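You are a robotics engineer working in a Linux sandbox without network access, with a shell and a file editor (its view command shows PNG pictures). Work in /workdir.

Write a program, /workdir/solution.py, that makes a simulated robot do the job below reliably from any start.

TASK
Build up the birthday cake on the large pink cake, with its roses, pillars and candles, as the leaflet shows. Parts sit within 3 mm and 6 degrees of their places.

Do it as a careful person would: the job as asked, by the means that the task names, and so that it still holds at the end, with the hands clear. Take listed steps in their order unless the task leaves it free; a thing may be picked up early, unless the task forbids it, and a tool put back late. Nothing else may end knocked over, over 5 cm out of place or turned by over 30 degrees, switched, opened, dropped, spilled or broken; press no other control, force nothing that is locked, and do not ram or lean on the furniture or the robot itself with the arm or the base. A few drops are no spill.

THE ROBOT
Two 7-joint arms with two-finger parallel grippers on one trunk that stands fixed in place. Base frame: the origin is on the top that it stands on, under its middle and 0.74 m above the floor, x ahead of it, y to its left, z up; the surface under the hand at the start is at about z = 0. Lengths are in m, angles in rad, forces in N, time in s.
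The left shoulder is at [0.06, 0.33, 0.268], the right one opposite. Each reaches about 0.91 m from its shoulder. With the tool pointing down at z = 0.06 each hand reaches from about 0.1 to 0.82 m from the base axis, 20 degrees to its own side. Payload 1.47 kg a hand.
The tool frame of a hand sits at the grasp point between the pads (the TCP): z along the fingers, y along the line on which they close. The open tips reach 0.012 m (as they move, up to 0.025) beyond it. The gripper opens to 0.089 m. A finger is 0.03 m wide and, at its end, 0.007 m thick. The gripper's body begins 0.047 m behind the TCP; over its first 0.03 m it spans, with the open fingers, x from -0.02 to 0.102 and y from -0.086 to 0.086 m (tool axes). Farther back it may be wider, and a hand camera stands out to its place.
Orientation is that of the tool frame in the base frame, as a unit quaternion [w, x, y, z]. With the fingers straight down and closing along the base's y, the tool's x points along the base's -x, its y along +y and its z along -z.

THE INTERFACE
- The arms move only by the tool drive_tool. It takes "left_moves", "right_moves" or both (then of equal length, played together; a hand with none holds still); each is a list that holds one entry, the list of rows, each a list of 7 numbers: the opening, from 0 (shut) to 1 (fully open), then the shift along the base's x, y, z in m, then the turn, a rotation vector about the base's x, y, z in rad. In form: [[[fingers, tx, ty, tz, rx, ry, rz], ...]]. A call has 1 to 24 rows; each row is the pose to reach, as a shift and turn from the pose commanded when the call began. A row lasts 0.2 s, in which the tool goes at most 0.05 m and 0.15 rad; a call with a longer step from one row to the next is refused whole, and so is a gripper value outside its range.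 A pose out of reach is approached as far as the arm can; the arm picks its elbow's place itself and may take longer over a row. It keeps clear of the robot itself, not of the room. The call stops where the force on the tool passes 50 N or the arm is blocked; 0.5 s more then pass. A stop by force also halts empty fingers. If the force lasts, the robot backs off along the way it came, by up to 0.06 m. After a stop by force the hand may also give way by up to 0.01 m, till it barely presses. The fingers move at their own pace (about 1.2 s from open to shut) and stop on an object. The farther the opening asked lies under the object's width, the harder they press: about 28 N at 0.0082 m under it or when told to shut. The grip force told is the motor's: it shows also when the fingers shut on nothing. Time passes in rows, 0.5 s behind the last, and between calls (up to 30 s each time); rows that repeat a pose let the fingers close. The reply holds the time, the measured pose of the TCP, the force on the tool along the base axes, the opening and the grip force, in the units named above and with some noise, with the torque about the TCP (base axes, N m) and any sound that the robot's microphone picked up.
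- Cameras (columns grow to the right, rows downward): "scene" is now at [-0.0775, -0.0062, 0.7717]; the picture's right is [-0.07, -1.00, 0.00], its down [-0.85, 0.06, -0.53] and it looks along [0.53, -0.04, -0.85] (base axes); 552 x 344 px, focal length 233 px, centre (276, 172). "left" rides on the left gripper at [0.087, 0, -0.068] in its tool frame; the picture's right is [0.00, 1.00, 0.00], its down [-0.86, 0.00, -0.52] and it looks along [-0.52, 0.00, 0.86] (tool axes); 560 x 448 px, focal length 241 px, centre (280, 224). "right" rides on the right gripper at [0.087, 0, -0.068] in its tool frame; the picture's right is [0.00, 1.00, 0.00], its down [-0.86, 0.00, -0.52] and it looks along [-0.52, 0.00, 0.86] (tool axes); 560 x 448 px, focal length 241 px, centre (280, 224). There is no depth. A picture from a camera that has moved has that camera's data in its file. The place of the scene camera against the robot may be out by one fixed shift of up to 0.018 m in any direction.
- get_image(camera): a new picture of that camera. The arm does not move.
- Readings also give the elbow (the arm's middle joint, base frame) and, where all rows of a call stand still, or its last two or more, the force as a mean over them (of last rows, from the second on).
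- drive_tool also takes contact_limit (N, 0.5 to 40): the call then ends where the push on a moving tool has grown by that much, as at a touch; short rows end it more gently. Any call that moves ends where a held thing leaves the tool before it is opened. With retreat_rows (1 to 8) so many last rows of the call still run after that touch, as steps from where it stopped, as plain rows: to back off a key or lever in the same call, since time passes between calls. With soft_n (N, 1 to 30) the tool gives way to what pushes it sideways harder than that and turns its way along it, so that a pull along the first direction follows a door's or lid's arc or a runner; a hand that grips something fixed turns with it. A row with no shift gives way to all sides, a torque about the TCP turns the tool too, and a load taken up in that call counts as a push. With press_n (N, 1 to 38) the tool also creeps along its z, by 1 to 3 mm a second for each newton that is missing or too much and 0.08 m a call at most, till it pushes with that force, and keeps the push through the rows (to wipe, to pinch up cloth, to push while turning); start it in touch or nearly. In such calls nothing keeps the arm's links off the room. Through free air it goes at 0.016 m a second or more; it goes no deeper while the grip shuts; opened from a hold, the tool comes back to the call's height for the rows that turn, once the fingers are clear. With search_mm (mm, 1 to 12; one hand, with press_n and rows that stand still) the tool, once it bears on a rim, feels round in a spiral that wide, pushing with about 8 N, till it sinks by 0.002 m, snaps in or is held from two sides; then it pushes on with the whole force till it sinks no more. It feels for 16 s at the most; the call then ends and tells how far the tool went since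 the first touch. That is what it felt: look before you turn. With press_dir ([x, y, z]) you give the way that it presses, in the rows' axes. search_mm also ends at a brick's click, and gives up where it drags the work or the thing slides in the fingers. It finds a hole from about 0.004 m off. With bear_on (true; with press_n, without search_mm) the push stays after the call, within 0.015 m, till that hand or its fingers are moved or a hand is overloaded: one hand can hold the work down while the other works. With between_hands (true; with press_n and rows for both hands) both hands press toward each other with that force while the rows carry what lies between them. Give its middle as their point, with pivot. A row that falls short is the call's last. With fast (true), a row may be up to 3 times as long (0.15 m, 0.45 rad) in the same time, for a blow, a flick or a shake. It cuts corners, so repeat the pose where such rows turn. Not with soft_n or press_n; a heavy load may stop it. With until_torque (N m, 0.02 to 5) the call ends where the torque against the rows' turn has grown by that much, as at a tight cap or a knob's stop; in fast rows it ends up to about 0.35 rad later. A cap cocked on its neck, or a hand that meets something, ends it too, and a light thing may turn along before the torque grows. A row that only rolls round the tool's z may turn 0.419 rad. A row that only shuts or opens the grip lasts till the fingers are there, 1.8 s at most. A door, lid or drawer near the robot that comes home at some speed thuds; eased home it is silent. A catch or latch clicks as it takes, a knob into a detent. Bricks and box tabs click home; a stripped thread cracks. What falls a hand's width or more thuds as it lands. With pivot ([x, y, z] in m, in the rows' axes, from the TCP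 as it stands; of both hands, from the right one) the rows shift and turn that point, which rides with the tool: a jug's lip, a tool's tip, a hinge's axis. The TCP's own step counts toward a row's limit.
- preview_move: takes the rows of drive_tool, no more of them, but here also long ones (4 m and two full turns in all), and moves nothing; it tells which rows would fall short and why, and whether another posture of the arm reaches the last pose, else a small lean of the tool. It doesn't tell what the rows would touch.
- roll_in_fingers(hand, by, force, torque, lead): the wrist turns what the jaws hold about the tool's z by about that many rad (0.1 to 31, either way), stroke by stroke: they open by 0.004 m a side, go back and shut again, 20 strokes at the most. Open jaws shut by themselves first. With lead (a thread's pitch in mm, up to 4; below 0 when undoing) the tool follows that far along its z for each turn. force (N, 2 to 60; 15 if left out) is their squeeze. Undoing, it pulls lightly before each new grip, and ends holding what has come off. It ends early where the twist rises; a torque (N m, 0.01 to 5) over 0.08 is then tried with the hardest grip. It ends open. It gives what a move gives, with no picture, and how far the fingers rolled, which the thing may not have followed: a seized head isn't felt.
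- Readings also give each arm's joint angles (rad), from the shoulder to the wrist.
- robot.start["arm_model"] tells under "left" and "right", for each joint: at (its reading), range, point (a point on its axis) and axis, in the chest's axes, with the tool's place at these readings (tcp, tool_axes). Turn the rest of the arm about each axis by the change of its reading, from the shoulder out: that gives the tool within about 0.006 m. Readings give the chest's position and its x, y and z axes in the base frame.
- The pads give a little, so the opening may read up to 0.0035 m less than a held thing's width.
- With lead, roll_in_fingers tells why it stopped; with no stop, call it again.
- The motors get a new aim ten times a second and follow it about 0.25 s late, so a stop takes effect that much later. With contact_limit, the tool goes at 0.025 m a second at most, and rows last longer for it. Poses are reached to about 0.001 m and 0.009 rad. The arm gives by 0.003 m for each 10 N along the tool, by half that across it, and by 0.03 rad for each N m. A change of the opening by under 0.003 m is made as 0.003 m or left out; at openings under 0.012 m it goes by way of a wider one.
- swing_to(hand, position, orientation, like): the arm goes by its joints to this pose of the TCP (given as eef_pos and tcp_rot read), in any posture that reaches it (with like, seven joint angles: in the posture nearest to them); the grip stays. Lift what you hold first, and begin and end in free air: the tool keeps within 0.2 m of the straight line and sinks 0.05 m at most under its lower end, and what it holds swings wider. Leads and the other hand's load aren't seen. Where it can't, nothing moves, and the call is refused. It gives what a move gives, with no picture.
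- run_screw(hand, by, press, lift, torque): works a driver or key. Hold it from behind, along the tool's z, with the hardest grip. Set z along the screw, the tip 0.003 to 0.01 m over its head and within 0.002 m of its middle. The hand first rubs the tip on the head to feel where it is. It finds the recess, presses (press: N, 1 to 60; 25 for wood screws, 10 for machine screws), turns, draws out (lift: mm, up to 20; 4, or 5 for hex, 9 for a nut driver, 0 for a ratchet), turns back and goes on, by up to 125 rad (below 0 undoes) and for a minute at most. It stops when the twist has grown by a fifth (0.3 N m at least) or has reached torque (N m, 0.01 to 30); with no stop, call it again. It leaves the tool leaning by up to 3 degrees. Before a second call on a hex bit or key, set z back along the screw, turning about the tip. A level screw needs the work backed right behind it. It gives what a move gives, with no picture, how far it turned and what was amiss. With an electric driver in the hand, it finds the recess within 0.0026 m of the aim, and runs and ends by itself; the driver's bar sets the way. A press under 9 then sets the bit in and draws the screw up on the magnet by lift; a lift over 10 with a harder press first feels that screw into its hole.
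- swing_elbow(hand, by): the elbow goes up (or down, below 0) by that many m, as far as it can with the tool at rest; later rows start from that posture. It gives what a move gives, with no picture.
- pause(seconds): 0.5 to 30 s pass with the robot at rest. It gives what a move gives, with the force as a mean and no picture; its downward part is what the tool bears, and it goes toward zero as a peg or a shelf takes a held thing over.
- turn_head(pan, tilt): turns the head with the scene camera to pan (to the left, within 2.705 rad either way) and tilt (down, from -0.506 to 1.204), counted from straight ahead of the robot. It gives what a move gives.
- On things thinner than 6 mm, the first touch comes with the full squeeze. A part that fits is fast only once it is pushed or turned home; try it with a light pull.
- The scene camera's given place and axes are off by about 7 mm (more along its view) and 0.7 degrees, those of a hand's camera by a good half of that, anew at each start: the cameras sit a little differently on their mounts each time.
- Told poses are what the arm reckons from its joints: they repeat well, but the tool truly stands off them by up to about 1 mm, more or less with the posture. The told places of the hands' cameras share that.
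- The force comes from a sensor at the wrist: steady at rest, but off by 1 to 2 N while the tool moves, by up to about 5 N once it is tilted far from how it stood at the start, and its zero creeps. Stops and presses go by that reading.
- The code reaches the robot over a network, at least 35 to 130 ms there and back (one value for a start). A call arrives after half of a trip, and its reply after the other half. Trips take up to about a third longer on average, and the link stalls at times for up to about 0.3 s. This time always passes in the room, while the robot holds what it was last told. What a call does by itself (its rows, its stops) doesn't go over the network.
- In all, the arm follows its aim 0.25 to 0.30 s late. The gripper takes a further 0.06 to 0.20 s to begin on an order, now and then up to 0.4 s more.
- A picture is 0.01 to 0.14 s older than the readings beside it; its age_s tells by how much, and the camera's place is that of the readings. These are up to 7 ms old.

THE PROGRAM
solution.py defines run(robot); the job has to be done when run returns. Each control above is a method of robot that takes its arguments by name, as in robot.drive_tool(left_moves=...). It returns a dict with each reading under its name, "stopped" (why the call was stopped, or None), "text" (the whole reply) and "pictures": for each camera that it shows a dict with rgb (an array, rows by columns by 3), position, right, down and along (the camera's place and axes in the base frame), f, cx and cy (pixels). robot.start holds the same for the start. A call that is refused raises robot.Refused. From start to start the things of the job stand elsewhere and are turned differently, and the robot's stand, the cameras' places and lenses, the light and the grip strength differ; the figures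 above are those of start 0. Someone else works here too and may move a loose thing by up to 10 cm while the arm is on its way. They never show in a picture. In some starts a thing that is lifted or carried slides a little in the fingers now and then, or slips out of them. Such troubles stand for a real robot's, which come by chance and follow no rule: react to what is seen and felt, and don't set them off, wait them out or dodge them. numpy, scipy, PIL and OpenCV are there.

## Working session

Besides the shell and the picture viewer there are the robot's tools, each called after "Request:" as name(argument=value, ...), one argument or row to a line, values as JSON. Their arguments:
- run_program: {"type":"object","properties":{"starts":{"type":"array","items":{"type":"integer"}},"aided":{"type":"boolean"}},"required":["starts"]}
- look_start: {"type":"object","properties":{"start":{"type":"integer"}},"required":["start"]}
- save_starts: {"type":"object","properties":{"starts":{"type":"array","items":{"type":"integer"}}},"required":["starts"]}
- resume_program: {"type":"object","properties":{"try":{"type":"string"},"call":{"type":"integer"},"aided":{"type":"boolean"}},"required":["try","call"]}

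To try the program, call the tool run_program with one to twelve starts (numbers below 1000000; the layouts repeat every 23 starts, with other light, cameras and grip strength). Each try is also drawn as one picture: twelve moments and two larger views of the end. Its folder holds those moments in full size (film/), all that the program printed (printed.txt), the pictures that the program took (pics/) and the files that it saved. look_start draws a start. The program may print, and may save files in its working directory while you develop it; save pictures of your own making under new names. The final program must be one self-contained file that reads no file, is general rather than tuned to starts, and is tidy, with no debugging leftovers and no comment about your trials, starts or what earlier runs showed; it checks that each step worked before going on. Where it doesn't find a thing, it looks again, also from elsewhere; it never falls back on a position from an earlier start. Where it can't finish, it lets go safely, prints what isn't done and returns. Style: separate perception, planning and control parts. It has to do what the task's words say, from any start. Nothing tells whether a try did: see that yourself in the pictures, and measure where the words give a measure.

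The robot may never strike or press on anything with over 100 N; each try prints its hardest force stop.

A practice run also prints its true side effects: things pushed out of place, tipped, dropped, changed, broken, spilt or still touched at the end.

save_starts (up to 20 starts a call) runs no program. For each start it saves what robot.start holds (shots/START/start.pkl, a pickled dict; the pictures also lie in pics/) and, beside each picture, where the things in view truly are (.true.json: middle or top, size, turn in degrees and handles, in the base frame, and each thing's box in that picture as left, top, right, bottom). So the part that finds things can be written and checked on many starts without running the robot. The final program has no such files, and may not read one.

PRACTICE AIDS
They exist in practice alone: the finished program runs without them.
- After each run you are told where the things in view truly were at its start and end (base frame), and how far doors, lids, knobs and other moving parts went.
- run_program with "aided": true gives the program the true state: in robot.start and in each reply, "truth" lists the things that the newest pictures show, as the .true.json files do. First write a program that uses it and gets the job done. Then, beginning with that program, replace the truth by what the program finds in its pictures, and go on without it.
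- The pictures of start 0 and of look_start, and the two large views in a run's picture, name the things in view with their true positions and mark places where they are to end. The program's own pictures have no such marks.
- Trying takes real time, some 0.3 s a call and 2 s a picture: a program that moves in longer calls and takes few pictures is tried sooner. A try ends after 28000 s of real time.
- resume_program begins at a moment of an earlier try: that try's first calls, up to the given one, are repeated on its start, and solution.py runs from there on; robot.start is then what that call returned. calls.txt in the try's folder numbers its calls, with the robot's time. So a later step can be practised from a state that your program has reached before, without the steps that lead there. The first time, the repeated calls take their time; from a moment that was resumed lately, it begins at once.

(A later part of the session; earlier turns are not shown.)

```bash
cd /workdir; cat src/m_plan.py src/n_grasp.py
```

```text
# ======================================================================================
# Planning: postures, routes and viewpoints
# ======================================================================================

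JOINT_WEIGHTS = np.array([1.0, 1.0, 1.0, 1.0, 0.7, 0.7, 0.4])
ROUTE_GAP = 12 * MM
BENT_BACK = -0.9


def camera_poses(mount, target, eyes, dips=(0.1, 0.4), rolls=12):
    """Tool poses (eyes, dips, rolls) that show the target from the eyes, `dip` above the picture's middle."""
    sight = axes_along(target - eyes)[:, None, None]
    spin = about(2, np.linspace(0, 2 * np.pi, rolls, endpoint=False))
    axes = sight @ spin @ about(0, -np.array(dips))[:, None]
    return frame(axes, eyes[:, None, None]) @ inverse(mount)


def strain(joints):
    """A cost for postures that lie near the wrist's limits or its singularity."""
    return (2 * np.maximum(np.abs(joints[..., [4, 6]]) - 1.9, 0).sum(-1)
            + 3 * np.maximum(0.45 - np.abs(joints[..., 5]), 0) + 2 * np.maximum(BENT_BACK - joints[..., 5], 0))


class Planner:
    """Finds postures and routes that keep the arms clear of the world and of each other."""

    def __init__(self, start, world):
        self.arms = {hand: Arm(start, hand) for hand in HANDS}
        self.world = world
        self.random = np.random.default_rng(0)

    def clearance(self, hand, joints, body, rival=None, ignore=()):
        """The least gap for each posture (n, 7); `body` and `rival` are the hand's and the other arm's balls."""
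        centres, radii = self.arms[hand].balls(joints, body)
        gaps = self.world.clearance(centres, radii, ignore)
        first_of_hand = len(Arm.BALL_RADII)
        own = self.apart(centres[:, first_of_hand:], radii[first_of_hand:], self.arms[hand].column)
        column = self.arms[OTHER[hand]].column
        other = self.apart(centres, radii, column if rival is None else np.vstack([column, rival]))
        return np.minimum(gaps, np.minimum(own, other))

    @staticmethod
    def apart(centres, radii, rival):
        """The least gap between each set of balls and the rival's; small balls are thinned out."""
        mine = (radii > 10 * MM) | (np.arange(len(radii)) % 3 == 0)
        rival = rival[(rival[:, 3] > 10 * MM) | (np.arange(len(rival)) % 3 == 0)]
        centres = centres[:, mine]
        squares = norm(centres)[..., None] ** 2 - 2 * centres @ rival[:, :3].T + norm(rival[:, :3]) ** 2
        return (np.sqrt(np.maximum(squares, 0)) - radii[mine, None] - rival[:, 3]).min((1, 2))

    def occupied(self, hand, joints, body):
        """The balls (x, y, z, radius) of the arm in each of the postures, as one list."""
        centres, radii = self.arms[hand].balls(np.atleast_2d(joints), body)
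        return np.c_[centres.reshape(-1, 3), np.tile(radii, len(centres))]

    def tracks(self, hand, paths):
        """For paths of poses (n, k, 4, 4): which can be followed, and with what joints (m, k, 7)."""
        joints, usable = self.arms[hand].postures(paths)
        joints, usable = np.swapaxes(joints, 1, 2), usable.all(1)
        usable &= np.abs(np.diff(joints, axis=2)).max((2, 3), initial=0) < 0.7
        return np.nonzero(usable)[0], joints[usable]

    def choose(self, hand, poses, costs, now, body, rival=None, count=4):
        """A few cheap and unlike poses that can be taken with a gap all round, as (cost, hand, pose, joints)."""
        index, joints = self.tracks(hand, poses[:, None])
        easy = joints[:, 0, 5] > BENT_BACK
        index, joints, found = index[easy], joints[easy, 0], []
        costs = costs[index] + 0.25 * norm((joints - now) * JOINT_WEIGHTS) + strain(joints)
        costs += 1.5 * self.crowding(hand, poses[index])
        order = np.argsort(costs)[:1500]
        for batch in np.split(order, range(60, len(order), 60)) if len(order) else ():
            for i in batch[self.clearance(hand, joints[batch], body, rival) >= ROUTE_GAP + 5 * MM]:
                if all(np.abs(joints[i] - option[3]).max() > 0.5 for option in found):
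                    barred = self.clearance(hand, np.linspace(now, joints[i], 8), body, rival).min() < -0.03
                    found.append((costs[i] + barred, hand, poses[index[i]], joints[i]))
            if len(found) >= count:
                break
        return sorted(found, key=lambda option: option[0])[:2 * count]

    def crowding(self, hand, tools):
        """How near the wrist comes to the other arm's shoulder, from 0 to 1."""
        wrists = tools[:, :3, 3] - 0.15 * tools[:, :3, 2]
        return ramp(norm((wrists - self.arms[OTHER[hand]].shoulder)[:, :2]), 0.5, 0.25)

    def viewpoints(self, hand, mount, points, blockers, earlier, ranges, elevations, now, body, rival):
        """Views of the points past the blockers, from another side than the earlier eyes; as `choose` gives them."""
        target = points.mean(0)
        azimuth, elevation, span = grid(np.arange(24) * np.pi / 12, elevations, ranges).T
        ways = direction(azimuth, elevation)
        eyes = target + ways * span[:, None]
        near = [solid for solid in blockers if solid.distance(target) < max(ranges)]
        hidden = np.mean([np.min([solid.hit(point, unit(eyes - point)) for solid in near], 0) < span for point in points], 0)
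        costs = 8 * hidden + 10 * (span - ranges[0]) + np.abs(elevation - elevations[0])
        for eye in earlier:
            costs += 3 * ramp(np.abs(ways @ unit(eye - target)), 0.3, 1) ** 2
        poses = camera_poses(mount, target, eyes, (0.15, 0.45))
        costs = np.broadcast_to(costs[:, None, None], poses.shape[:3])
        return self.choose(hand, poses.reshape(-1, 4, 4), costs.ravel(), now, body, rival)

    def route(self, hand, start, goal, body, rival):
        """Postures to swing through from start to goal, found on a small lazy roadmap; None if there are none."""
        arm = self.arms[hand]
        ends = self.clearance(hand, np.array([start, goal]), body, rival)
        blends = start + np.array([0, 1, 0.5, 0.25, 0.75])[:, None] * (goal - start)
        lift, fold = grid([0.12, 0.3, 0.55], [0, 1]).T
        detours = lift[:, None] * arm.signs * (np.outer(fold, np.eye(7)[3]) - np.eye(7)[1])
        vias = (blends[:, None] + detours).reshape(-1, 7)
        spread = self.random.normal(0, 1, (4, *vias.shape)) * [0.3, 0.15, 0, 0.3, 0.45, 0.4, 0.4]
        vias = np.vstack([vias, *(vias + spread)])
        vias = np.clip(vias, arm.low + arm.LIMIT_MARGIN, arm.high - arm.LIMIT_MARGIN)
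        tools = arm.forward(vias)[0]
        fit = (self.clearance(hand, vias, body, rival) > ROUTE_GAP) & (tools[:, 2, 3] < 0.62) & (tools[:, 0, 3] > 0.1)
        nodes = np.vstack([start, goal, vias[fit]])
        needs = np.r_[np.minimum(ends - 1 * MM, ROUTE_GAP), np.full(fit.sum(), ROUTE_GAP)]
        lengths = norm((nodes[:, None] - nodes) * JOINT_WEIGHTS) + 0.6
        checked = set()
        while len(checked) < 400:
            steps = shortest_path(lengths)
            if steps is None:
                break
            fresh = [edge for edge in zip(steps, steps[1:]) if edge not in checked]
            if not fresh:
                return nodes[steps[1:]]
            a, b = fresh[0]
            checked.add((a, b))
            if not self.edge_is_clear(hand, nodes[a], nodes[b], needs[a], needs[b], body, rival):
                lengths[a, b] = lengths[b, a] = np.inf
        return None

    def edge_is_clear(self, hand, a, b, need_a, need_b, body, rival):
        """Whether the straight way between two postures keeps its gap; near the ends theirs will do."""
        sweep = np.abs(b - a) @ [0.6, 0.6, 0.4, 0.5, 0.25, 0.25, 0.11]
        share = np.linspace(0, 1, 3 + int(sweep / 0.02))
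        need = np.minimum(ROUTE_GAP, np.minimum(need_a + 0.05 * sweep * share, need_b + 0.05 * sweep * (1 - share)))
        return all((self.clearance(hand, a + share[some, None] * (b - a), body, rival) >= need[some]).all()
                   for some in (np.s_[1::5], np.s_[:]))

    def is_direct(self, hand, a, b):
        """Whether the tool keeps as near the straight line between two postures as one swing has to."""
        tools = self.arms[hand].forward(np.linspace(a, b, 12))[0][:, :3, 3]
        stray = norm(tools - np.linspace(tools[0], tools[-1], 12)).max()
        return stray < 0.15 and tools[:, 2].min() > min(tools[0, 2], tools[-1, 2]) - 0.035


class Coverage:
    """Picks views, one after the other, that show a patch of the table from several sides."""

    def __init__(self, planner, mounts, points, heights, blockers=()):
        self.planner, self.points, self.blockers = planner, points, blockers
        self.seen = []
        self.options = {}
        middle = points.mean(0)
        for hand in HANDS:
            targets = points[planner.random.integers(len(points), size=110)]
            eyes = targets + planner.random.normal(0, 0.07, targets.shape)
            eyes[:, 2] = planner.random.uniform(*heights, len(eyes))
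            poses = np.concatenate([camera_poses(mounts[hand], target + (middle - target) * 0.15, eye[None], [0.3], 10)
                                    for target, eye in zip(targets, eyes)]).reshape(-1, 4, 4)
            places = poses[:, :3, 3]
            roomy = (places[:, 0] > 0.15) & (norm((places - planner.arms[OTHER[hand]].shoulder)[:, :2]) > 0.32)
            poses = poses[roomy & planner.arms[hand].postures(poses)[1].any(-1)]
            self.options[hand] = poses, *self.sight(poses @ mounts[hand])

    def sight(self, cameras):
        """How well each camera shows each point past the fingers, and along which ray."""
        rays = self.points - cameras[:, None, :3, 3]
        local, distance, rays = rays @ cameras[:, :3, :3], norm(rays), unit(rays)
        across, down = np.moveaxis(local[..., :2] / np.maximum(local[..., 2:], 1e-3), -1, 0)
        shown = (down > -0.82) & (((np.abs(across) < 1.05) & (down < 0.14)) | ((np.abs(across) < 0.28) & (down < 0.6)))
        for solid in self.blockers:
            shown &= np.array([solid.hit(camera[:3, 3], ray) for camera, ray in zip(cameras, rays)]) > distance
        return shown * np.minimum(0.38 / distance, 1) ** 2 * ramp(-rays[..., 2], 0.4, 0.7), rays

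    def note(self, camera):
        self.seen.append([x[0] for x in self.sight(camera[None])])

    def next_views(self, hand, now, body):
        """The best views for this hand, as Planner.choose gives them."""
        poses, gain, rays = self.options[hand]
        for earlier, earlier_rays in self.seen:
            alike = ramp(np.einsum('nmi,mi->nm', rays, earlier_rays), 0.85, 0.98)
            gain = gain * (1 - np.sqrt(earlier) * (0.45 + 0.5 * alike))
        far = np.maximum(norm(poses[:, :3, 3] - self.planner.arms[OTHER[hand]].shoulder), 0.1)
        near = norm(poses[:, :3, 3] - self.planner.arms[hand].shoulder)
        return self.planner.choose(hand, poses, near / far * 0.5 - 5 * np.log(gain.mean(1) + 1e-4), now, body)


def shortest_path(lengths):
    """The nodes of the shortest way from node 0 to node 1, or None."""
    cost, before = lengths[0].copy(), np.zeros(len(lengths), int)
    for _ in range(3):
        through = cost[:, None] + lengths
        better = through.min(0) < cost
        before[better], cost[better] = through.argmin(0)[better], through.min(0)[better]
    steps = [1]
    while steps[-1] != 0:
        steps.append(int(before[steps[-1]]))
    return steps[::-1] if np.isfinite(cost[1]) else None


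# ======================================================================================
# Planning: taking parts and putting them down
# ======================================================================================

LEAST_GAP = 1.3 * MM
STAND_OFF, LIFT, HOVER = 55 * MM, 45 * MM, 20 * MM
Move = collections.namedtuple('Move', 'cost hand hold opening tool joints')
Move.__doc__ = """A hand's pose at a part, the part's pose in the hand, and the postures from there back to free air."""


def spins(count):
    return frame(about(2, np.linspace(0, 2 * np.pi, count, endpoint=False)))


def backed(tools, distances):
    """The tool poses (n, 4, 4), drawn back along the fingers by each of the distances."""
    return tools[:, None] @ frame(origin=-np.outer(distances, UP))


def drawn_back(tool, distance):
    return shifted(tool, -distance * tool[:3, 2])


def raised(poses, heights):
    return shifted(poses[:, None], np.outer(heights, UP))


@functools.cache
def holds_of(shape):
    """Ways to pinch a shape: its poses in the tool frame, the widths between the pads, and their costs."""
    pitch, depth, across, inset = grid(np.radians(np.arange(-170, 181, 10)), shape.grips,
                                       np.array([-9, 0, 9]) * MM, [min(4.5 * MM, shape.radius - 2 * MM), 8 * MM, 13 * MM]).T
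    widths = np.round(2 * shape.radius_at(depth), 4)
    tips, axes = finger_reach(widths), about(1, pitch)
    holds = frame(axes, np.c_[across, 0 * across, tips - inset] - axes[..., 2] * depth[:, None])
    levels = np.linspace(0, shape.length, 73)
    line = transform(holds, np.outer(levels, UP))
    within = np.minimum(PAD_HALF_WIDTH - np.abs(line[..., 0]), tips[:, None] - line[..., 2])
    excess = 2 * shape.radius_at(levels) - widths[:, None]
    bearing = np.where(np.abs(excess) < 1.2 * MM, np.clip(within, 0, 7 * MM), 0)
    costs = 0.6 * ramp(bearing.max(1), 7 * MM, 4 * MM) + 0.4 * ramp(bearing.sum(1) * levels[1], 6e-5, 1e-5)
    costs += 0.6 * ramp(widths, 0.6 * shape.radius_at(shape.grips[0]) * 2, 0)
    usable = ~((within > -3 * MM) & (excess > 1.5 * MM)).any(1) & (line[..., 2].min(1) > -28 * MM)
    return holds[usable], widths[usable], costs[usable]


def endwise_holds(shape):
    """The same for holds with one pad on either end, which serve to fetch a part out of a corner."""
    across, inset = grid(np.array([-10, -5, 0, 5, 10]) * MM, np.array([5, 8]) * MM).T
    origins = np.c_[across, np.full(len(inset), shape.length / 2), finger_reach(shape.length) - inset]
    return frame(about(0, np.pi / 2), origins), np.full(len(inset), shape.length), 1.5 + ramp(np.abs(across), 0, 15 * MM)


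def pinched(hold, shape):
    """The hold that results when the pads shut on a part: it comes to lie midway between them."""
    endwise = abs(hold[1, 2]) > 0.7
    axis = unit(hold[:3, 2] * ([0, 1, 0] if endwise else [1, 0, 1]))
    depth = shape.length / 2 if endwise else np.clip((UP * finger_reach(0.02) - hold[:3, 3]) @ hold[:3, 2], 0, shape.length)
    axes = axes_along(axis, UP if endwise else np.cross([0, 1, 0], axis))
    return frame(axes, (hold[:3, 3] + hold[:3, 2] * depth) * [1, 0, 1] - axis * depth)


def release_opening(shape, holds):
    """How far the fingers open to leave a part in each of the holds."""
    endwise = np.abs(holds[..., 1, 2]) > 0.7
    return np.where(endwise, shape.length, 2 * shape.radius_at(shape.grips).max()) + 9 * MM


def probes(seat, tool, count, span):
    """Motions by which to try a seat: none at first, then small ones round the aim. The plate is turned as well."""
    along = azimuth_of(tool[:3, 1]) + np.pi / 2
    motions = frame(origin=span * direction(along + np.radians([0, 180, 60, 240, 120, 300])))
    if seat.shape is PLATE:
        turns = seat.pose @ frame(about(2, np.array([1.3, -1.3]) * span / norm(FEET[0, :2]))) @ inverse(seat.pose)
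        motions = np.concatenate([turns, motions])
    return [frame(), *motions[:count]]


class Handling:
    """Chooses how to take a part so that it can also be put where it has to go.

    `whim` blurs the costs, so that a way that has failed is not chosen over and over.
    """

    def __init__(self, planner):
        self.planner, self.world, self.whim = planner, planner.world, 0.0

    def rate(self, hand, paths, openings, ignore):
        """Which paths (n, k, 4, 4) the hand can follow: indices, joints (m, k, 7), and costs for want of room.

        A path's first pose is its tightest.
        """
        index, gaps = np.arange(len(paths)), np.full(len(paths), World.ROOM)
        for step in range(paths.shape[1]):
            for opening in np.unique(openings[index]):
                rows, body = index[openings[index] == opening], hand_balls(opening)
                room = self.world.clearance(transform(paths[rows, step], body[:, :3]), body[:, 3], ignore)
                gaps[rows] = np.minimum(gaps[rows], room)
            index = index[gaps[index] >= LEAST_GAP]
        kept, joints = self.planner.tracks(hand, paths[index])
        index = index[kept]
        for end in (0, -1):
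            if len(index):
                room = self.planner.clearance(hand, joints[:, end], hand_balls(WIDEST)[-40:], None, ignore)
                index, joints = index[room > 4 * MM], joints[room > 4 * MM]
        tightness = 2 * ramp(gaps[index], 4 * MM, LEAST_GAP) + 0.8 * ramp(gaps[index], 10 * MM, 3 * MM)
        return index, joints, tightness + strain(joints).max(1, initial=0)

    def cheapest(self, hand, holds, kinds, paths, openings, costs, count, ignore=()):
        """Up to `count` moves of different kinds, cheapest first; each path comes with its hold, kind, opening and cost."""
        tools = paths[:, 0]
        costs = costs + 0.5 * (1 + tools[:, 2, 2]) + 1.5 * self.planner.crowding(hand, tools)
        costs += self.planner.random.normal(0, self.whim, len(costs))
        lowest = transform(tools, hand_balls(openings.min())[::12, :3])[..., 2].min(1)
        order = np.flatnonzero((tools[:, 2, 2] < 0.1) & (lowest > 0))
        order, best = order[np.argsort(costs[order])], {}
        for batch in np.split(order, range(300, len(order), 300)) if len(order) else ():
            if len(best) >= count and costs[batch[0]] + 0.5 > sorted(move.cost for move in best.values())[count - 1]:
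                break
            batch = batch[self.planner.arms[hand].postures(tools[batch])[1].any(-1)]
            for i, joints, extra in zip(*self.rate(hand, paths[batch], openings[batch], ignore)):
                i = batch[i]
                if kinds[i] not in best or costs[i] + extra < best[kinds[i]].cost:
                    best[kinds[i]] = Move(costs[i] + extra, hand, holds[i], openings[i], tools[i], joints)
        return sorted(best.values(), key=lambda move: move.cost)[:count]

    def picks(self, hand, thing, holds, widths, costs, count):
        """The cheapest moves that take the thing in one of the holds."""
        number, spin, slack = grid(range(len(holds)), range(24), [0, 1]).T
        tools = thing.pose @ spins(24)[spin] @ inverse(holds)[number]
        paths = np.concatenate([backed(tools, [0, 12 * MM, 28 * MM]), raised(tools, [LIFT]), backed(tools, [STAND_OFF])], 1)
        openings = np.minimum(widths[number] + np.array([6.5, 15])[slack] * MM, WIDEST)
        return self.cheapest(hand, holds[number], number, paths, openings, costs[number] + 0.4 * (1 - slack), count)

    def eased(self, hand, tool, pick):
        """The pose for a pick after a last look: the given one, or one as near to it as there is room for."""
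        turned = frame(pick.tool[:3, :3], tool[:3, 3] + (tool - pick.tool)[:3, 2] * finger_reach(pick.opening))
        tools = np.vstack([[tool, turned], raised(turned[None], [0.7 * MM, 1.5 * MM])[0], [pick.tool]])
        index = self.rate(hand, backed(tools, [0, 12 * MM]), np.full(len(tools), pick.opening), ())[0]
        return tools[index.min()] if len(index) else turned

    def puts(self, hand, thing, holds, hold_costs, goals, costs, rise, count=1):
        """The cheapest moves that bring the thing down to different goals in one of the holds."""
        number, goal = grid(range(len(holds)), range(len(goals))).T
        paths = raised(goals[goal] @ inverse(holds)[number], [0, rise / 3, rise])
        openings = release_opening(thing.shape, holds)[number]
        return self.cheapest(hand, holds[number], goal, paths, openings, hold_costs[number] + costs[goal], count, [thing])

    def insertion(self, hand, thing, holds, hold_costs, seats, now=None):
        """A move into one of the seats, or None: all the way if there is room for the fingers, else far enough to stand.

        Seats far from the robot are favoured, as the near ones would bar the way to them. If the
        thing's pose is given as `now`, it is turned about its axis as little as may be.
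        """
        entry, poses = thing.shape.entry, np.array([seat.pose for seat in seats])
        if now is not None and thing.shape is not PLATE:
            poses = frame(axes_along(-UP, now[:3, 0]), poses[:, :3, 3])
        goals = (poses[:, None] @ spins(4 if thing.shape is PLATE else 24)).reshape(-1, 4, 4)
        costs = 20 * thing.shape.length * ramp(goals[:, 0, 3] - poses[:, 0, 3].max(), 0, -0.06)
        if now is not None:
            costs += 1.5 * np.sqrt(angle_between(goals[:, :3, 0], now[:3, 0] * [1, 1, 0]))
        shorts = np.array([0, entry - 11 * MM] if entry > 15 * MM else [0])
        costs = np.add.outer(costs, 0.9 * (shorts > 0)).ravel()
        goals = raised(goals, shorts).reshape(-1, 4, 4)
        return next(iter(self.puts(hand, thing, holds, hold_costs, goals, costs, entry + LIFT)), None)

    def tamping(self, thing, seat):
        """A move that sets the shut fingers of either hand on top of a part in its seat, or None."""
        holds = frame(about(1, np.radians([0, 20, -20])), UP * finger_reach(0))
        number, spin = grid(range(len(holds)), range(24)).T
        paths = raised((seat.pose @ spins(24))[spin] @ inverse(holds)[number], [0, LIFT / 3, LIFT])
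        moves = [move for hand in HANDS
                 for move in self.cheapest(hand, holds[number], number, paths, np.zeros(len(paths)), 2.0 * (number > 0), 1, [thing])]
        return min(moves, key=lambda move: move.cost, default=None)

    def layings(self, hand, thing, holds, hold_costs, spots, count):
        """Moves that leave the thing at one of the spots: lying if the hold allows that, the plate on its feet."""
        shape = thing.shape
        slopes = [-np.pi / 2] if shape is PLATE else [0, 0.45, -0.45, -0.9, -1.4]
        spot, heading, slope, roll = grid(range(len(spots)), np.arange(8) * np.pi / 4, slopes, np.arange(4) * np.pi / 2).T
        places = spots[spot.astype(int)]
        axes = direction(azimuth_of(places - self.planner.arms[hand].shoulder) + heading, slope)
        lowest = (np.outer(np.sin(slope), shape.depths) - np.outer(np.cos(slope), shape.radii)).min(1) - shape.feet
        tops = places - axes * [1, 1, 0] * shape.length / 2 + np.outer(1.5 * MM - lowest, UP)
        goals = frame(axes_along(axes, direction(heading, 1.5)) @ about(2, roll), tops)
        return self.puts(hand, thing, holds, hold_costs, goals, 2 * np.abs(slope) + 0.03 * spot, LIFT, count)

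    def free_spots(self, hand, board, thing, count=8):
        """Roomy places on the mat or just beside it that suit the hand, best first."""
        spots = transform(board, grid(np.arange(-0.38, 0.39, 0.02), np.arange(-0.22, 0.11, 0.02), [0]))
        level = np.stack([level_under(spots + 0.04 * way, [self.world.mat()]) for way in circle(8)])
        spots = (spots * [1, 1, 0] + level[0, :, None] * UP)[np.ptp(level, axis=0) == 0]
        room = self.world.room(spots + 0.02 * UP, [thing])
        span = norm((spots - self.planner.arms[hand].shoulder)[:, :2])
        room -= max(thing.shape.radius - 0.015, 0)
        costs = ramp(room, 0.09, 0.04) + 3 * np.abs(span - 0.48) + 10 * (room < 0.045)
        costs += 3 * ramp(norm((spots - transform(board, STAND_PLACE[None]))[:, :2]), 0.2, 0.14)
        chosen = []
        while len(chosen) < count:
            chosen.append(spots[costs.argmin()])
            costs = costs + 2 * ramp(norm(spots - chosen[-1]), 0.06, 0)
        return np.array(chosen)

    def ways_out(self, thing):
        """Level shifts that take a part from its corner into the open without running into anything, and their costs."""
        headings, lengths = circle(24), np.arange(13) * 12 * MM
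        shifts = (headings[:, None] * lengths[:, None]).reshape(-1, 3)
        balls = thing.shape.balls(thing.pose)
        gaps = self.world.clearance(balls[:, :3] + shifts[:, None], balls[:, 3], [thing]).reshape(len(headings), -1)
        levels = level_under(thing.middle + shifts, [self.world.mat()]).reshape(gaps.shape)
        passable = (gaps > np.minimum(gaps[:, :1], 0) - 3 * MM) & (levels == levels[:, :1])
        passable = np.logical_and.accumulate(passable, 1).ravel() & (norm(shifts) > 20 * MM)
        line = thing.top + np.outer(np.linspace(0, thing.shape.length, 5), thing.axis)
        room = self.world.room(line + shifts[:, None], [thing]).min(1) - thing.shape.radius
        return shifts[passable], (4 * ramp(room, 30 * MM, 0) + 12 * norm(shifts))[passable]

    def dragging(self, thing):
        """A move that sets the finger tips on top of a part, and the shift by which to drag it; or None."""
        shifts, costs = self.ways_out(thing)
        depth = min(thing.shape.grips, key=lambda grip: abs(grip - thing.shape.middle))
        radius = thing.shape.radius_at(depth)
        way, gap, flip, lean = grid(range(len(shifts)), [1, 0], [0, np.pi], [0, 0.3, -0.3]).T
        way, openings = way.astype(int), np.round(gap * radius, 3) * (radius > 6 * MM)
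        touch = thing.point(depth) + np.outer(np.sqrt(radius ** 2 - openings ** 2 / 4), UP)
        tips = np.c_[PAD_HALF_WIDTH * np.sign(lean), 0 * lean, -finger_reach(openings)]
        tools = upright(touch, azimuth_of(thing.axis) + flip) @ frame(about(1, lean)) @ frame(origin=tips)
        paths = np.concatenate([shifted(tools[:, None], shifts[way, None] * np.linspace(0, 1, 4)[:, None]),
                                raised(shifted(tools, shifts[way]), [LIFT]), raised(tools, [LIFT])], 1)
        costs = costs[way] + (1 - gap) + 3 * np.abs(lean)
        moves = [move for hand in HANDS if len(way) for move in self.cheapest(hand, shifts[way], way, paths, openings, costs, 1, [thing])]
        return min(((move._replace(hold=None), move.hold) for move in moves), key=lambda plan: plan[0].cost, default=None)

    def paired(self, thing, onward, inserting):
        """The cheapest pick, by either hand, and the put that `onward(hand, holds, costs)` finds for it; or None."""
        holds, widths, costs = holds_of(thing.shape)
        if not inserting:
            holds, widths, costs = map(np.concatenate, zip(holds_of(thing.shape), endwise_holds(thing.shape)))
        pitches = angle_between(holds[:, :3, 2], UP)
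        apt = pitches < (1.65 if inserting else np.inf)
        costs = costs + 0.5 * (pitches if inserting else np.abs(pitches - np.pi / 2))
        for count in (25, len(holds)):
            pairs = []
            for hand in HANDS:
                picks = self.picks(hand, thing, holds[apt], widths[apt], costs[apt], count)
                put = picks and onward(hand, np.array([pick.hold for pick in picks]), np.array([pick.cost for pick in picks]))
                pairs += [(pick, put) for pick in picks if put and (pick.hold == put.hold).all()]
            if pairs:
                return min(pairs, key=lambda pair: pair[1].cost)
        return None
```

```bash
cd /workdir; cat tmp/load.py; cat tmp/lg.sh tmp/res.sh tmp/build.sh tmp/r1.py tmp/r2.py; cat tmp/dev.py; ls; ls runs 2>/dev/null | tail -20
```

```text
import glob,pickle,time,sys,json
exec(''.join(open(f).read() for f in sorted(glob.glob('/workdir/src/[a-x]_*.py'))))
np.set_printoptions(precision=4,suppress=True,linewidth=170)
sys.path.insert(0,'/workdir/tmp')
from tile import tile
from geo import truth
def start(s): return pickle.load(open(f'/workdir/shots/{s}/start.pkl','rb'))
def data(path):
    d=pickle.load(open(path,'rb')); V=[]
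    for x in d['views']:
        v=View.__new__(View); v.__dict__.update(x); V.append(v); v.tints=tints_of(v.rgb)
        v.robot=[Box(p,h) if n=='Box' else Ball(p[:3,3],h) for n,p,h in v.robot] if isinstance(v.robot,list) else []
    d['views']=V; return d
def bgr(v): return np.ascontiguousarray(v.rgb[:,:,::-1])
SURV={int(p.split('start')[1].split('/')[0]):p for p in glob.glob('/workdir/runs/011_start*/data.pkl')}
def alltruth(d,s=None):
    T={}
    for v in d['views']:
        for t in v.truth or []: T[(t['name'],tuple(t['centre']))]=t
    return list(T.values())
def readtool(v):
    i=0 if v.hand=='left' else 1; n=len(v.robot)//2
    return v.robot[i*n+17].pose@inverse(hand_boxes(0.0888)[0][0].pose)
def calibrated(s):
    import os
    d=data(SURV[s]); V=[v for v in d['views'] if v.hand]; f=f'/workdir/tmp/cal{s}.pkl'
    for v in V: v.tool=frame(v.tool[:3,:3],readtool(v)[:3,3])
    if not os.path.exists(f):
        S=[v.past() for v in V]
        pose,m,ok=calibrate(S,find_pink_disc(S,d['mat']))
        for v in V: v.pose=v.tool@m[v.hand]
        if not first_hole_is_red([v.past() for v in V],pose): pose=pose@frame(about(2,np.pi))
        pickle.dump((pose,m),open(f,'wb'))
    d['cake'],d['mounts']=pickle.load(open(f,'rb'))
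    for v in V: v.pose=v.tool@d['mounts'][v.hand]
    d['hand']=V; d['scenes']=[View(d['start']['pictures']['scene']),d['views'][-1]]; d['truth']=alltruth(d)
    return d

def laid(s):
    d=calibrated(s); board,lf,casts=pickle.load(open(f'/workdir/tmp/lay{s}.pkl','rb'))
    for v in d['hand']: v.tints=v.tints-casts[v.hand].astype(np.float32)
    w=World(); del w.items[1:]; w.add(board_at(board)); w.add(leaflet_at(lf)); w.add(Thing(BIG_CAKE,d['cake']))
    c=transform(board,STAND_PLACE[None])[0]*[1,1,0]+UP*0.093
    sp,fit=match_holes([v.past() for v in d['hand']],SMALL_CAKE,upright(c),0.02,np.radians(np.arange(0,90,1.0)))
    w.add(Thing(SMALL_CAKE,sp)); d.update(world=w,board=board,leaflet=lf,small=sp,smallfit=fit); return d
KEY={'red rose':'red sugar','yellow rose':'yellow sugar','pillar':'pillar','holder':'holder','candle':'twist','plate':'separator'}
def centre(t): return t.point((0.039 if t.shape is PLATE else t.shape.length)/2)
def match(t,T):
    c=centre(t); T=[x for x in T if KEY[t.name] in x['name']]
    if not T: return None,np.ones(3),0
    x=min(T,key=lambda x:norm(c-x['centre'])); return x,c-x['centre'],np.degrees(angle_between(t.axis,-UP))-x['tilt']
def draw(im,v,t,col=(255,0,255),k=1,o=(0,0)):
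    ol=outline_of(t.shape); tw=v.eye-t.top; i=int(round(angle_between(tw,t.axis)/ol.STEP))
    for p in v.project(t.top+ol.points[i,:48]@axes_along(t.axis,tw).T): cv2.circle(im,tuple(np.round(((p-o+.5)*k-.5)*16).astype(int)),12,col,-1,cv2.LINE_AA,4)
def crop(v,t,half=None,out=150,extra=()):
    p=v.project(t.point(t.shape.length/2)); half=half or int(max(t.shape.length*.75,t.shape.radius*1.3)*v.focal/norm(v.eye-t.top)); o=np.round(p).astype(int)-half; k=out/(2*half)
    M=np.array([[k,0,-o[0]*k+(k-1)/2],[0,k,-o[1]*k+(k-1)/2]],float); im=cv2.warpAffine(bgr(v),M,(out,out),flags=cv2.INTER_CUBIC)
    draw(im,v,t,k=k,o=o)
    for e in extra: draw(im,v,e,(0,255,0),k,o)
    return im
_dev=open('/workdir/tmp/dev.py').read()
SHAPES={s.name:s for s in (PLATE,*ROSES.values(),CANDLE,PILLAR,HOLDER,BIG_CAKE,SMALL_CAKE,FOOT,BOARD)}
class Upk(pickle.Unpickler):
    def persistent_load(s,p): return SHAPES[p[1]] if p[0]=='shape' else globals()[p[1]] if p[0]=='class' else None
def upk(p): return Upk(open(p,'rb')).load()
def vw(run,n,pose=None):
    v=upk(f'/workdir/runs/{run}/view{n}.pkl'); v.tints=tints_of(v.rgb)-(v.cast if v.cast is not None else 0)
    if pose is not None: v.pose=pose
    return v
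def views_of(run): return sorted(int(p.split('view')[1][:-4]) for p in glob.glob(f'/workdir/runs/{run}/view*.pkl'))
def state(run,n):
    d=upk(f'/workdir/runs/{run}/state{n}.pkl'); w=World(); w.items[:]=d['items']
    P=Planner(d['start'],w); return d,w,P,Handling(P)
def desc(m): return None if m is None else f'{m.hand[0]} {"E" if abs(m.hold[1,2])>.7 else "b"}{np.degrees(np.arctan2(m.hold[0,2],m.hold[2,2])):.0f} t{np.degrees(angle_between(m.tool[:3,2],-UP)):.0f} w{m.opening*1000:.0f} c{m.cost:.1f}'
# usage: lg.sh run from to
awk -v a=$2 -v b=$3 '/^   #/{n=substr($1,2)+0} n>=a && n<=b' /workdir/runs/$1/log.txt | grep -vE ' pause | get_image |^\* found' | sed -E 's/ q=\[[^]]*\]//g;s/rt=[0-9]* cpu=[0-9.]* t=[0-9.]* *//;s/drive_tool/drv/;s/contact_limit/cl/;s/ +/ /g;s/stopped in row ([0-9]+).*changed by/r\1/;s/swing_to (left|right) err=[^]]*\] dq=[0-9.]*/sw \1/' | cut -c1-${4:-150}
# usage: res.sh run state
echo "RESUME='/workdir/runs/$1/state$2.pkl'" > /workdir/tmp/r0.py; bash /workdir/tmp/build.sh tmp/devlog.py tmp/dev.py tmp/r0.py tmp/r2.py
#!/bin/bash
# usage: build.sh [extra files]  -> solution.py
cd /workdir; cat src/[a-x]_*.py "$@" > solution.py; python3 -m py_compile solution.py && wc -l solution.py
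def run(robot):
    b=begin(robot,globals().get('RESUME'))
    try: b.build()
    except Exception: log(traceback.format_exc()); print(traceback.format_exc()[-300:])
    save_state(b,'end'); b.finish(); print(b.undone()); log('* NOTE','DONE' if not b.undone() else 'UNDONE')
def run(robot):
    b=begin(robot,globals().get('RESUME'))
    try: b.build()
    except Exception: log(traceback.format_exc()); print(traceback.format_exc()[-300:])
    save_state(b,'end'); b.finish(); print(b.undone()); log('* NOTE','DONE' if not b.undone() else 'UNDONE')
import os, traceback
KEY={'red rose':'red sugar','yellow rose':'yellow sugar','pillar':'pillar','holder':'holder','candle':'twist','plate':'separator','small cake':'small white','large cake':'large pink'}
SHAPES={s.name:s for s in (PLATE,*ROSES.values(),CANDLE,PILLAR,HOLDER,BIG_CAKE,SMALL_CAKE,FOOT,BOARD)}
G={}
def vs(shape,pose):
    T=[x for x in (G['robot'].truth or []) if KEY[shape.name] in x['name']]
    c=pose[:3,3]+pose[:3,2]*(0.039 if shape is PLATE else shape.length)/2; tilt=np.degrees(angle_between(pose[:3,2],-UP))
    if not T: return f'at {np.round(c,4)} tilt {tilt:.0f}'
    x=min(T,key=lambda x:norm(c-x['centre'])); return f'at {np.round(c,3)} err {np.round((c-x["centre"])*1000,1)} tilt {tilt:.0f}/{x.get("tilt")}'
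def desc(m): return None if m is None else f'{m.hand[0]} {"E" if abs(m.hold[1,2])>.7 else "b"}{np.degrees(np.arctan2(m.hold[0,2],m.hold[2,2])):.0f} t{np.degrees(angle_between(m.tool[:3,2],-UP)):.0f} w{m.opening*1000:.0f} c{m.cost:.1f}'
def hook(owner,name,before=None,after=None):
    f=owner[name] if isinstance(owner,dict) else getattr(owner,name)
    def g(*a,**k):
        if before: before(*a,**k)
        r=f(*a,**k)
        if after: after(r,*a,**k)
        return r
    owner.__setitem__(name,g) if isinstance(owner,dict) else setattr(owner,name,g)
class Pk(pickle.Pickler):
    def persistent_id(s,o):
        if isinstance(o,Shape): return ('shape',o.name)
        if isinstance(o,type) and o.__name__ in globals() and globals()[o.__name__] is o: return ('class',o.__name__)
        if isinstance(o,np.ndarray) and o.dtype==np.float32 and o.ndim>1 and o.size>10000: return ('none',0)
class Upk(pickle.Unpickler):
    def persistent_load(s,p): return SHAPES[p[1]] if p[0]=='shape' else globals()[p[1]] if p[0]=='class' else None
def dump(name,o):
    with open(name,'wb') as f: Pk(f).dump(o)
def save_state(b,tag):
    n=G['robot'].n; sc=b.scout
    dump(f'state{n}.pkl',dict(items=b.world.items,scout={k:v for k,v in vars(sc).items() if k not in('arms','planner','world','random')},arms={k:v for k,v in vars(b.arms).items() if k not in ('robot','planner')},held=b.held,n=n,start={k:v for k,v in G['start'].items() if k in('arm_model','chest axes','chest position')}))
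    log(f'== STATE {n} {tag} t={b.arms.reading.get("clock")} rt={time.time()-G["robot"].t0:.0f}')
def load_state(robot,path):
    d=Upk(open(path,'rb')).load(); robot.start={**robot.start,**d['start']}; b=Builder(robot); G['start']=d['start']
    b.world.items[:]=d['items']; vars(b.scout).update(d['scout']); vars(b.arms).update(d['arms']); b.held=d['held']; robot.n=d['n']; return b
def pic(r,arms,hand):
    r.n=G['robot'].n; r.cast=arms.casts.get(hand); r.truth=G['robot'].truth; dump(f'view{r.n}.pkl',r)
hook(Arms,'picture',after=pic)
hook(Builder,'advance',before=lambda b,seats:save_state(b,f'{seats[0].shape.name} {len(seats)}'))
hook(Builder,'recover',before=lambda b,t:log('!! TROUBLE',type(t).__name__,t))
hook(Builder,'choose',after=lambda r,b,seat:log('* plan',r[0].name,desc(r[1]),'>',desc(r[2])))
hook(Scout,'inspect',before=lambda s,t:log('* inspect',t.name,vs(t.shape,t.pose)),after=lambda r,s,t:log('*   ->',vs(t.shape,t.pose),[v.n for v in r]))
hook(Scout,'check',after=lambda r,s,t,v:log('* check',vs(t.shape,t.pose),v[-1].n))
hook(globals(),'find_parts',after=lambda r,sh,*a:log('* found',sh.name,np.round([f for f,t in r],2)))
hook(globals(),'find_mat',after=lambda r,*a:log('* mat',round(r[1],2)))
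hook(globals(),'calibrate',after=lambda r,*a:log('* calib',round(r[2],2),vs(BIG_CAKE,r[0])))
hook(Landmarks,'offset',after=lambda r,m,v,**k:log('* offset',v.hand,v.n,np.round(r[0]*1000,1),round(r[1],2),round(r[2],2),f'd={norm(v.eye-m.focus):.2f} el={np.degrees(np.arcsin(unit(v.eye-m.focus)[2])):.0f}'))
def _held(r,sh,views,pose,tool,rnd,trust):
    r=(r,float(np.divide(*Fitter(sh,views,None).support(r[None,:3,3],r[None,:3,2]))[0]))
    log('* held',vs(sh,r[0]),f'fit {r[1]:.2f} moved',np.round((r[0]-pose)[:3,3]*1000,1),f'{np.degrees(angle_between(r[0][:3,2],pose[:3,2])):.1f}'); dump(f'held{G["robot"].n}.pkl',dict(shape=sh,views=[(v.n,v.pose) for v in views],pose=r[0],prior=pose,items=G['b'].world.items))
hook(globals(),'fit_held',after=_held)
hook(globals(),'turn_to_feet',after=lambda r,v,p:log('* feet',round(r[1],2),np.degrees(azimuth_of(r[0][:3,0]))%90))
hook(Arms,'press',after=lambda r,*a:log('* pressed, short',round(r*1000,1)))
hook(Handling,'tamping',after=lambda r,*a:log('* TAMP',desc(r)))
hook(Builder,'confirm',after=lambda r,b,t,seat:log('* SEATED',t.name,vs(t.shape,seat.pose)))
hook(globals(),'height_over_seat',after=lambda r,*a:log('* height',round(r[0]*1000,1),round(r[1],2)))
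def begin(robot,resume=None):
    robot=G['robot']=Spy(robot); G['start']=robot.start
    G['b']=b=load_state(robot,resume) if resume else Builder(robot)
    return b
def _moved(r,arms,hand):
    T=G['robot'].truth or []; K=G.setdefault('known',{})
    for t in T:
        if t['name'].count('cake') and 'pillar' not in t['name'] or 'separator' in t['name'] or 'leaflet' in t['name']:
            c=np.array(t['centre'])
            if t['name'] in K and norm(c-K[t['name']])>0.0025: log('* MOVED',t['name'],K[t['name']],c,t.get('tilt'),t.get('turn'))
            if t['name'] not in K or norm(c-K[t['name']])>0.0025: K[t['name']]=c
hook(Arms,'picture',after=_moved)
hook(Builder,'serves',after=lambda r,b,put,*a:log('* serves',r,desc(put)))
hook(Landmarks,'motion',after=lambda r,m,*a:log('* motion',np.round((transform(r[0],m.top[None])[0]-m.top)*1000,1),round(np.degrees(azimuth_of(r[0][:3,0])),1),'fit',round(r[1],2)))
hook(Scout,'locate',after=lambda r,s,c,*a:log('* locate',c.name,vs(c.shape,c.pose)))
hook(Builder,'mount',after=lambda r,b,seat:log('* NOTE','SMALL' if seat.part else 'cleared'))
hook(Builder,'drag',before=lambda b,t:log('* NOTE drag'))
hook(Handling,'dragging',after=lambda r,*a:log('* dragplan',r and (r[0].cost,r[0].opening,r[1])))
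hook(Scout,'review',after=lambda r,s,seats:log('* NOTE','R'+''.join('?' for x in seats if not x.part)))
hook(globals(),'find_leaflet',after=lambda r,*a:log('* leaflet',r[0][:3,3],r[0][:3,0],round(r[1],2),[(t['centre'],t.get('yaw')) for t in G['robot'].truth or [] if 'leaflet' in t['name']]))
hook(Scout,'find_spike',after=lambda r,s,seat:log('* spike',np.round(seat.place[:3,3]*1000,1),vs(PLATE,shifted(seat.pose,-UP*.030))))
hook(Bearer,'weight',after=lambda r,b:log('* weight',round(r,2),b.arms.force('left'),b.arms.force('right'),*([vs(SMALL_CAKE,b.pose())] if b.holds else [])))
hook(globals(),'plan_cradle',after=lambda r,*a:log('* cradle',r and [desc(m) for m in r.moves]))
__pycache__
pics
runs
shots
solution.py
src
start0
tmp
019_start13
019_start14
019_start18
019_start19
019_start2
019_start5
019_start8
019_start9
020_start10
020_start12
020_start15
020_start16
020_start17
020_start18
020_start19
020_start2
020_start4
020_start5
020_start8
020_start9
```

```bash
cd /workdir; cp -r src tmp/src_bak3; bash tmp/lg.sh 020_start18 574 612 260; cat tmp/devlog.py | head -60
```

```text
 #576 sw left p=[0.193, 0.1654, 0.2082] F=[-0.4, 0.1, -0.3] w=0.0309
* motion [ 0.3 -0.2 -0. ] 0.1 fit 0.47
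* locate small cake at [0.215 0.131 0.065] err [-0.7 -0.4 -0.5] tilt 0/0
* cradle ['l b-30 t30 w72 c4.1', 'r b30 t30 w86 c2.2']
 #579 drv left n=1 d=[0. 0. 0.] p=[0.1932, 0.1659, 0.208] F=[-0.27, -0.02, -0.39] w=0.0711
 #580 drv right n=1 d=[0. 0. 0.] p=[0.525, -0.0248, 0.2836] F=[-0.73, 0.15, -0.13] w=0.0861
 #581 sw right p=[0.3776, 0.1041, 0.2602] F=[-0.8, -0.1, -0.3] w=0.0861
 #582 sw right p=[0.2328, 0.0297, 0.0789] F=[-0.5, 0.1, 0.1] w=0.0861
 #583 sw left p=[0.383, 0.1263, 0.2239] F=[-0.3, -0.2, 0.0] w=0.0711
 #584 sw left p=[0.2234, 0.2386, 0.0824] F=[-0.4, 0.0, -0.5] w=0.0711
 #585 drv cl=5 left n=6 d=[ -0.1 -14.6 -25.2] p=[0.2245, 0.2242, 0.0575] F=[-0.38, 0.31, -0.36] w=0.0711 right n=6 d=[ -2.6 14.9 -26. ] p=[0.2302, 0.0452, 0.0529] F=[-0.63, 0.3, -0.28] w=0.0861
 #586 drv cl=5 left n=11 d=[ -2.2 -12.7 -22. ] p=[0.2218, 0.2114, 0.0357] F=[-0.33, 0.24, -0.39] w=0.0711 right n=11 d=[ -1.9 12.2 -21.4] p=[0.2283, 0.0571, 0.0315] F=[-0.55, 0.29, -0.12] w=0.0861
* weight 0.51 [-0.39 0.33 -0.38] [-0.53 0.24 -0.13]
 #588 drv cl=14 left n=13 d=[ 0.4 -9.8 -0.2] p=[0.2227, 0.2031, 0.0346] F=[-1.1, 7.92, -0.95] w=0.0717 right n=13 d=[-0.9 10.4 -0.1] p=[0.2279, 0.0651, 0.0308] F=[-0.96, -6.55, -0.07] w=0.0867
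 #589 drv left n=13 d=[ 0. 0. 14.] p=[0.223, 0.2022, 0.0493] F=[-1.0, 3.4, -1.8] w=0.0717 right n=13 d=[ 0. -0. 14.] p=[0.2279, 0.066, 0.0443] F=[-0.1, -3.1, -2.1] w=0.0864
* weight 3.29 [-0.78 3.34 -1.72] [-0.12 -2.93 -2.08] at [0.216 0.131 0.079] err [-1.5 1.6 1.5] tilt 0/3
 #591 drv left n=14 d=[-0.2 0. 76.3] p=[0.2218, 0.2025, 0.1254] F=[-0.8, 3.4, -1.8] w=0.0717 right n=14 d=[-0.1 0. 76.2] p=[0.227, 0.0668, 0.1211] F=[-0.7, -3.2, -2.2] w=0.0864
 #592 drv left n=14 d=[-0.2 0. 76.3] p=[0.2216, 0.2021, 0.2018] F=[-1.2, 3.8, -1.9] w=0.0717 right n=14 d=[-0.1 0. 76.2] p=[0.2277, 0.0664, 0.1965] F=[0.0, -3.3, -2.0] w=0.0864
 #593 drv left n=18 d=[ 95.5 -30. -0. ] p=[0.3175, 0.1725, 0.2015] F=[-0.5, 3.3, -1.6] w=0.0717 right n=18 d=[ 93.9 -30.1 0.1] p=[0.3219, 0.037, 0.1977] F=[-0.6, -2.7, -1.9] w=0.0864
 #594 drv left n=18 d=[ 95.5 -30. -0. ] p=[0.4132, 0.1425, 0.2018] F=[-0.6, 2.9, -1.5] w=0.0711 right n=18 d=[ 93.9 -30.1 0.1] p=[0.4162, 0.0065, 0.1979] F=[-0.5, -2.3, -1.9] w=0.0864
 #595 drv left n=18 d=[ 95.5 -30. -0. ] p=[0.5087, 0.1123, 0.2014] F=[-0.4, 2.9, -1.6] w=0.0717 right n=18 d=[ 93.9 -30.1 0.1] p=[0.5102, -0.024, 0.198] F=[-0.4, -2.6, -1.9] w=0.0864
 #596 drv left n=9 d=[ -0.2 -0.1 -30.9] p=[0.5087, 0.1124, 0.1702] F=[-0.9, 3.2, -1.5] w=0.0717 right n=9 d=[ -0.7 -0.1 -31.1] p=[0.5086, -0.0238, 0.1663] F=[0.0, -2.4, -2.1] w=0.0864
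 #597 drv left n=4 d=[ 0.6 -0.2 0.6] p=[0.5088, 0.1123, 0.1704] F=[-0.8, 3.3, -1.3] w=0.0717 right n=4 d=[ 0.5 -0.2 0.4] p=[0.5091, -0.0234, 0.1665] F=[-0.4, -2.6, -2.2] w=0.0864
* weight 3.05 [-0.7 3.08 -1.37] [-0.47 -2.49 -2.19] at [0.499 0.041 0.201] err [-1. 1.4 3.4] tilt 0/7
 #599 drv cl=5 left n=13 d=[ 0. -0. -8.9] p=[0.5082, 0.1112, 0.1629] F=[-1.9, 2.1, -1.3] w=0.0717 right n=13 d=[ 0. -0. -8.9] p=[0.5094, -0.0228, 0.1595] F=[0.9, -1.8, -1.3] w=0.0864
* weight 2.08 [-1.82 2.13 -1.3 ] [ 0.78 -1.68 -1.29] at [0.499 0.041 0.194] err [2. 7.1 8.8] tilt 0/17
 #601 drv cl=5 left n=9 d=[-0. -0. -6.3] p=[0.5087, 0.1116, 0.1562] F=[-1.5, 1.8, -0.9] w=0.0717 right n=9 d=[-0. -0. -6.3] p=[0.5094, -0.0229, 0.1522] F=[0.3, -1.3, -1.3] w=0.0861
* weight 2.03 [-1.24 1.21 -1.3 ] [ 0.42 -1.16 -1.24] at [0.499 0.041 0.187] err [1. 6.2 6.9] tilt 0/11
 #603 drv cl=5 left n=7 d=[-0. 0. -4.4] p=[0.5085, 0.1119, 0.1517] F=[-2.5, 2.6, -1.1] w=0.0717 right n=7 d=[-0. -0. -4.4] p=[0.5104, -0.0241, 0.1492] F=[1.2, -2.7, 0.4] w=0.0867
* weight 0.31 [-2.6 2.6 -1.18] [ 1.46 -2.63 0.36] at [0.5 0.041 0.183] err [1.7 4.8 5.4] tilt 0/10
 #605 drv left n=17 d=[ 0. 0. 18.1] p=[0.5088, 0.1118, 0.17] F=[-0.5, 1.5, -0.6] w=0.0717 right n=17 d=[ 0. -0. 18.1] p=[0.5085, -0.0228, 0.166] F=[-0.5, 0.1, -0.1] w=0.0861
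 #606 drv left n=4 d=[ 3.7 -0.4 0.5] p=[0.5125, 0.1109, 0.1708] F=[-0.6, 1.2, -1.5] w=0.0711 right n=4 d=[ 3.9 -0.4 0.7] p=[0.5131, -0.023, 0.1665] F=[-0.3, 0.3, -0.1] w=0.0861
 #607 drv left n=4 d=[-0.5 0.1 -0.2] p=[0.5125, 0.111, 0.1706] F=[-0.4, 0.8, -1.6] w=0.0711 right n=4 d=[-0.2 0.1 0. ] p=[0.513, -0.023, 0.1665] F=[-0.3, 0.3, -0.1] w=0.0861
* weight 1.21 [-0.41 0.79 -1.66] [-0.32 0.28 -0.06] at [0.503 0.041 0.201] err [-0.1 13.8 20.5] tilt 0/13
 #609 drv cl=5 left n=13 d=[ 0. 0. -9.] p=[0.5122, 0.1115, 0.1617] F=[-0.7, 0.6, -1.4] w=0.0711 right n=13 d=[ 0. 0. -9.] p=[0.5125, -0.0235, 0.1589] F=[-0.9, -0.3, 2.1] w=0.0864
* weight -1.49 [-0.77 0.64 -1.13] [-0.99 -0.03 2.11] at [0.502 0.041 0.193] err [-0.6 12.9 19.2] tilt 0/6
 #611 drv left n=8 d=[0. 0. 8.3] p=[0.5125, 0.1114, 0.1699] F=[-0.5, 0.1, -0.3] w=0.0711 right n=8 d=[ 0. -0. 8.3] p=[0.5126, -0.023, 0.1661] F=[-0.5, 0.2, -0.3] w=0.0861
 #612 drv left n=4 d=[-2. 2.9 0.5] p=[0.5099, 0.1137, 0.1698] F=[0.0, 0.1, -0.3] w=0.0711 right n=4 d=[-1.9 2.9 0.7] p=[0.5105, -0.0205, 0.1671] F=[-0.6, 0.1, 0.2] w=0.0861
import pickle, time
_LOG = open('log.txt', 'a', buffering=1)
def log(*a):
    with np.printoptions(precision=4, suppress=True, linewidth=200):
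        print(*a, file=_LOG)
class Spy:
    """dev only: logs every call"""
    def __init__(s, robot):
        s.r = robot; s.start = robot.start; s.Refused = robot.Refused; s.n = 0; s.t0 = time.time(); s.truth = None; s.cpu = time.process_time()
    def __getattr__(s, name):
        f = getattr(s.r, name)
        def call(**kw):
            s.n += 1; cpu = time.process_time() - s.cpu
            try: o = f(**kw)
            except s.Refused as e:
                log(f'#{s.n}', name, 'REFUSED', e); s.n -= 1; raise
            s.cpu = time.process_time()
            s.truth = o.get('truth', s.truth)
            hs = [h for h in HANDS if kw.get('hand') == h or h + '_moves' in kw]
            txt = f'   #{s.n} {name} rt={time.time()-s.t0:.0f} cpu={cpu:.1f} t={o.get("clock")} ' + ' '.join(f'{k}={v}' for k, v in kw.items() if k not in ('left_moves','right_moves','position','orientation','like','hand'))
            for h in hs:
                if name == 'drive_tool': txt += f' {h} n={len(kw[h+"_moves"][0])} d={np.round(np.array(kw[h+"_moves"][0][-1][1:4])*1000,1)}'
                if name == 'swing_to': txt += f' {h} err={np.round((np.array(o[h+"_eef_pos"])-kw["position"])*1000,1)} dq={np.abs(np.array(o[h+"_joint angles"])-kw["like"]).max():.2f}'
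                txt += f' p={o[h+"_eef_pos"]} F={o.get(h+"_mean force",o[h+"_force"])} w={o[h+"_opening"]} q={np.round(o[h+"_joint angles"],2).tolist()}'
            if o.get('stopped'): txt += ' STOPPED ' + str(o['stopped'])
            odd = {k: v for k, v in o.items() if not k.startswith(('left_','right_','chest','head','truth','text','pictures','clock','stopped','arm_model')) and 'allow' not in k}
            if odd: txt += ' ' + str(odd)
            log(txt); return o
        return call
```

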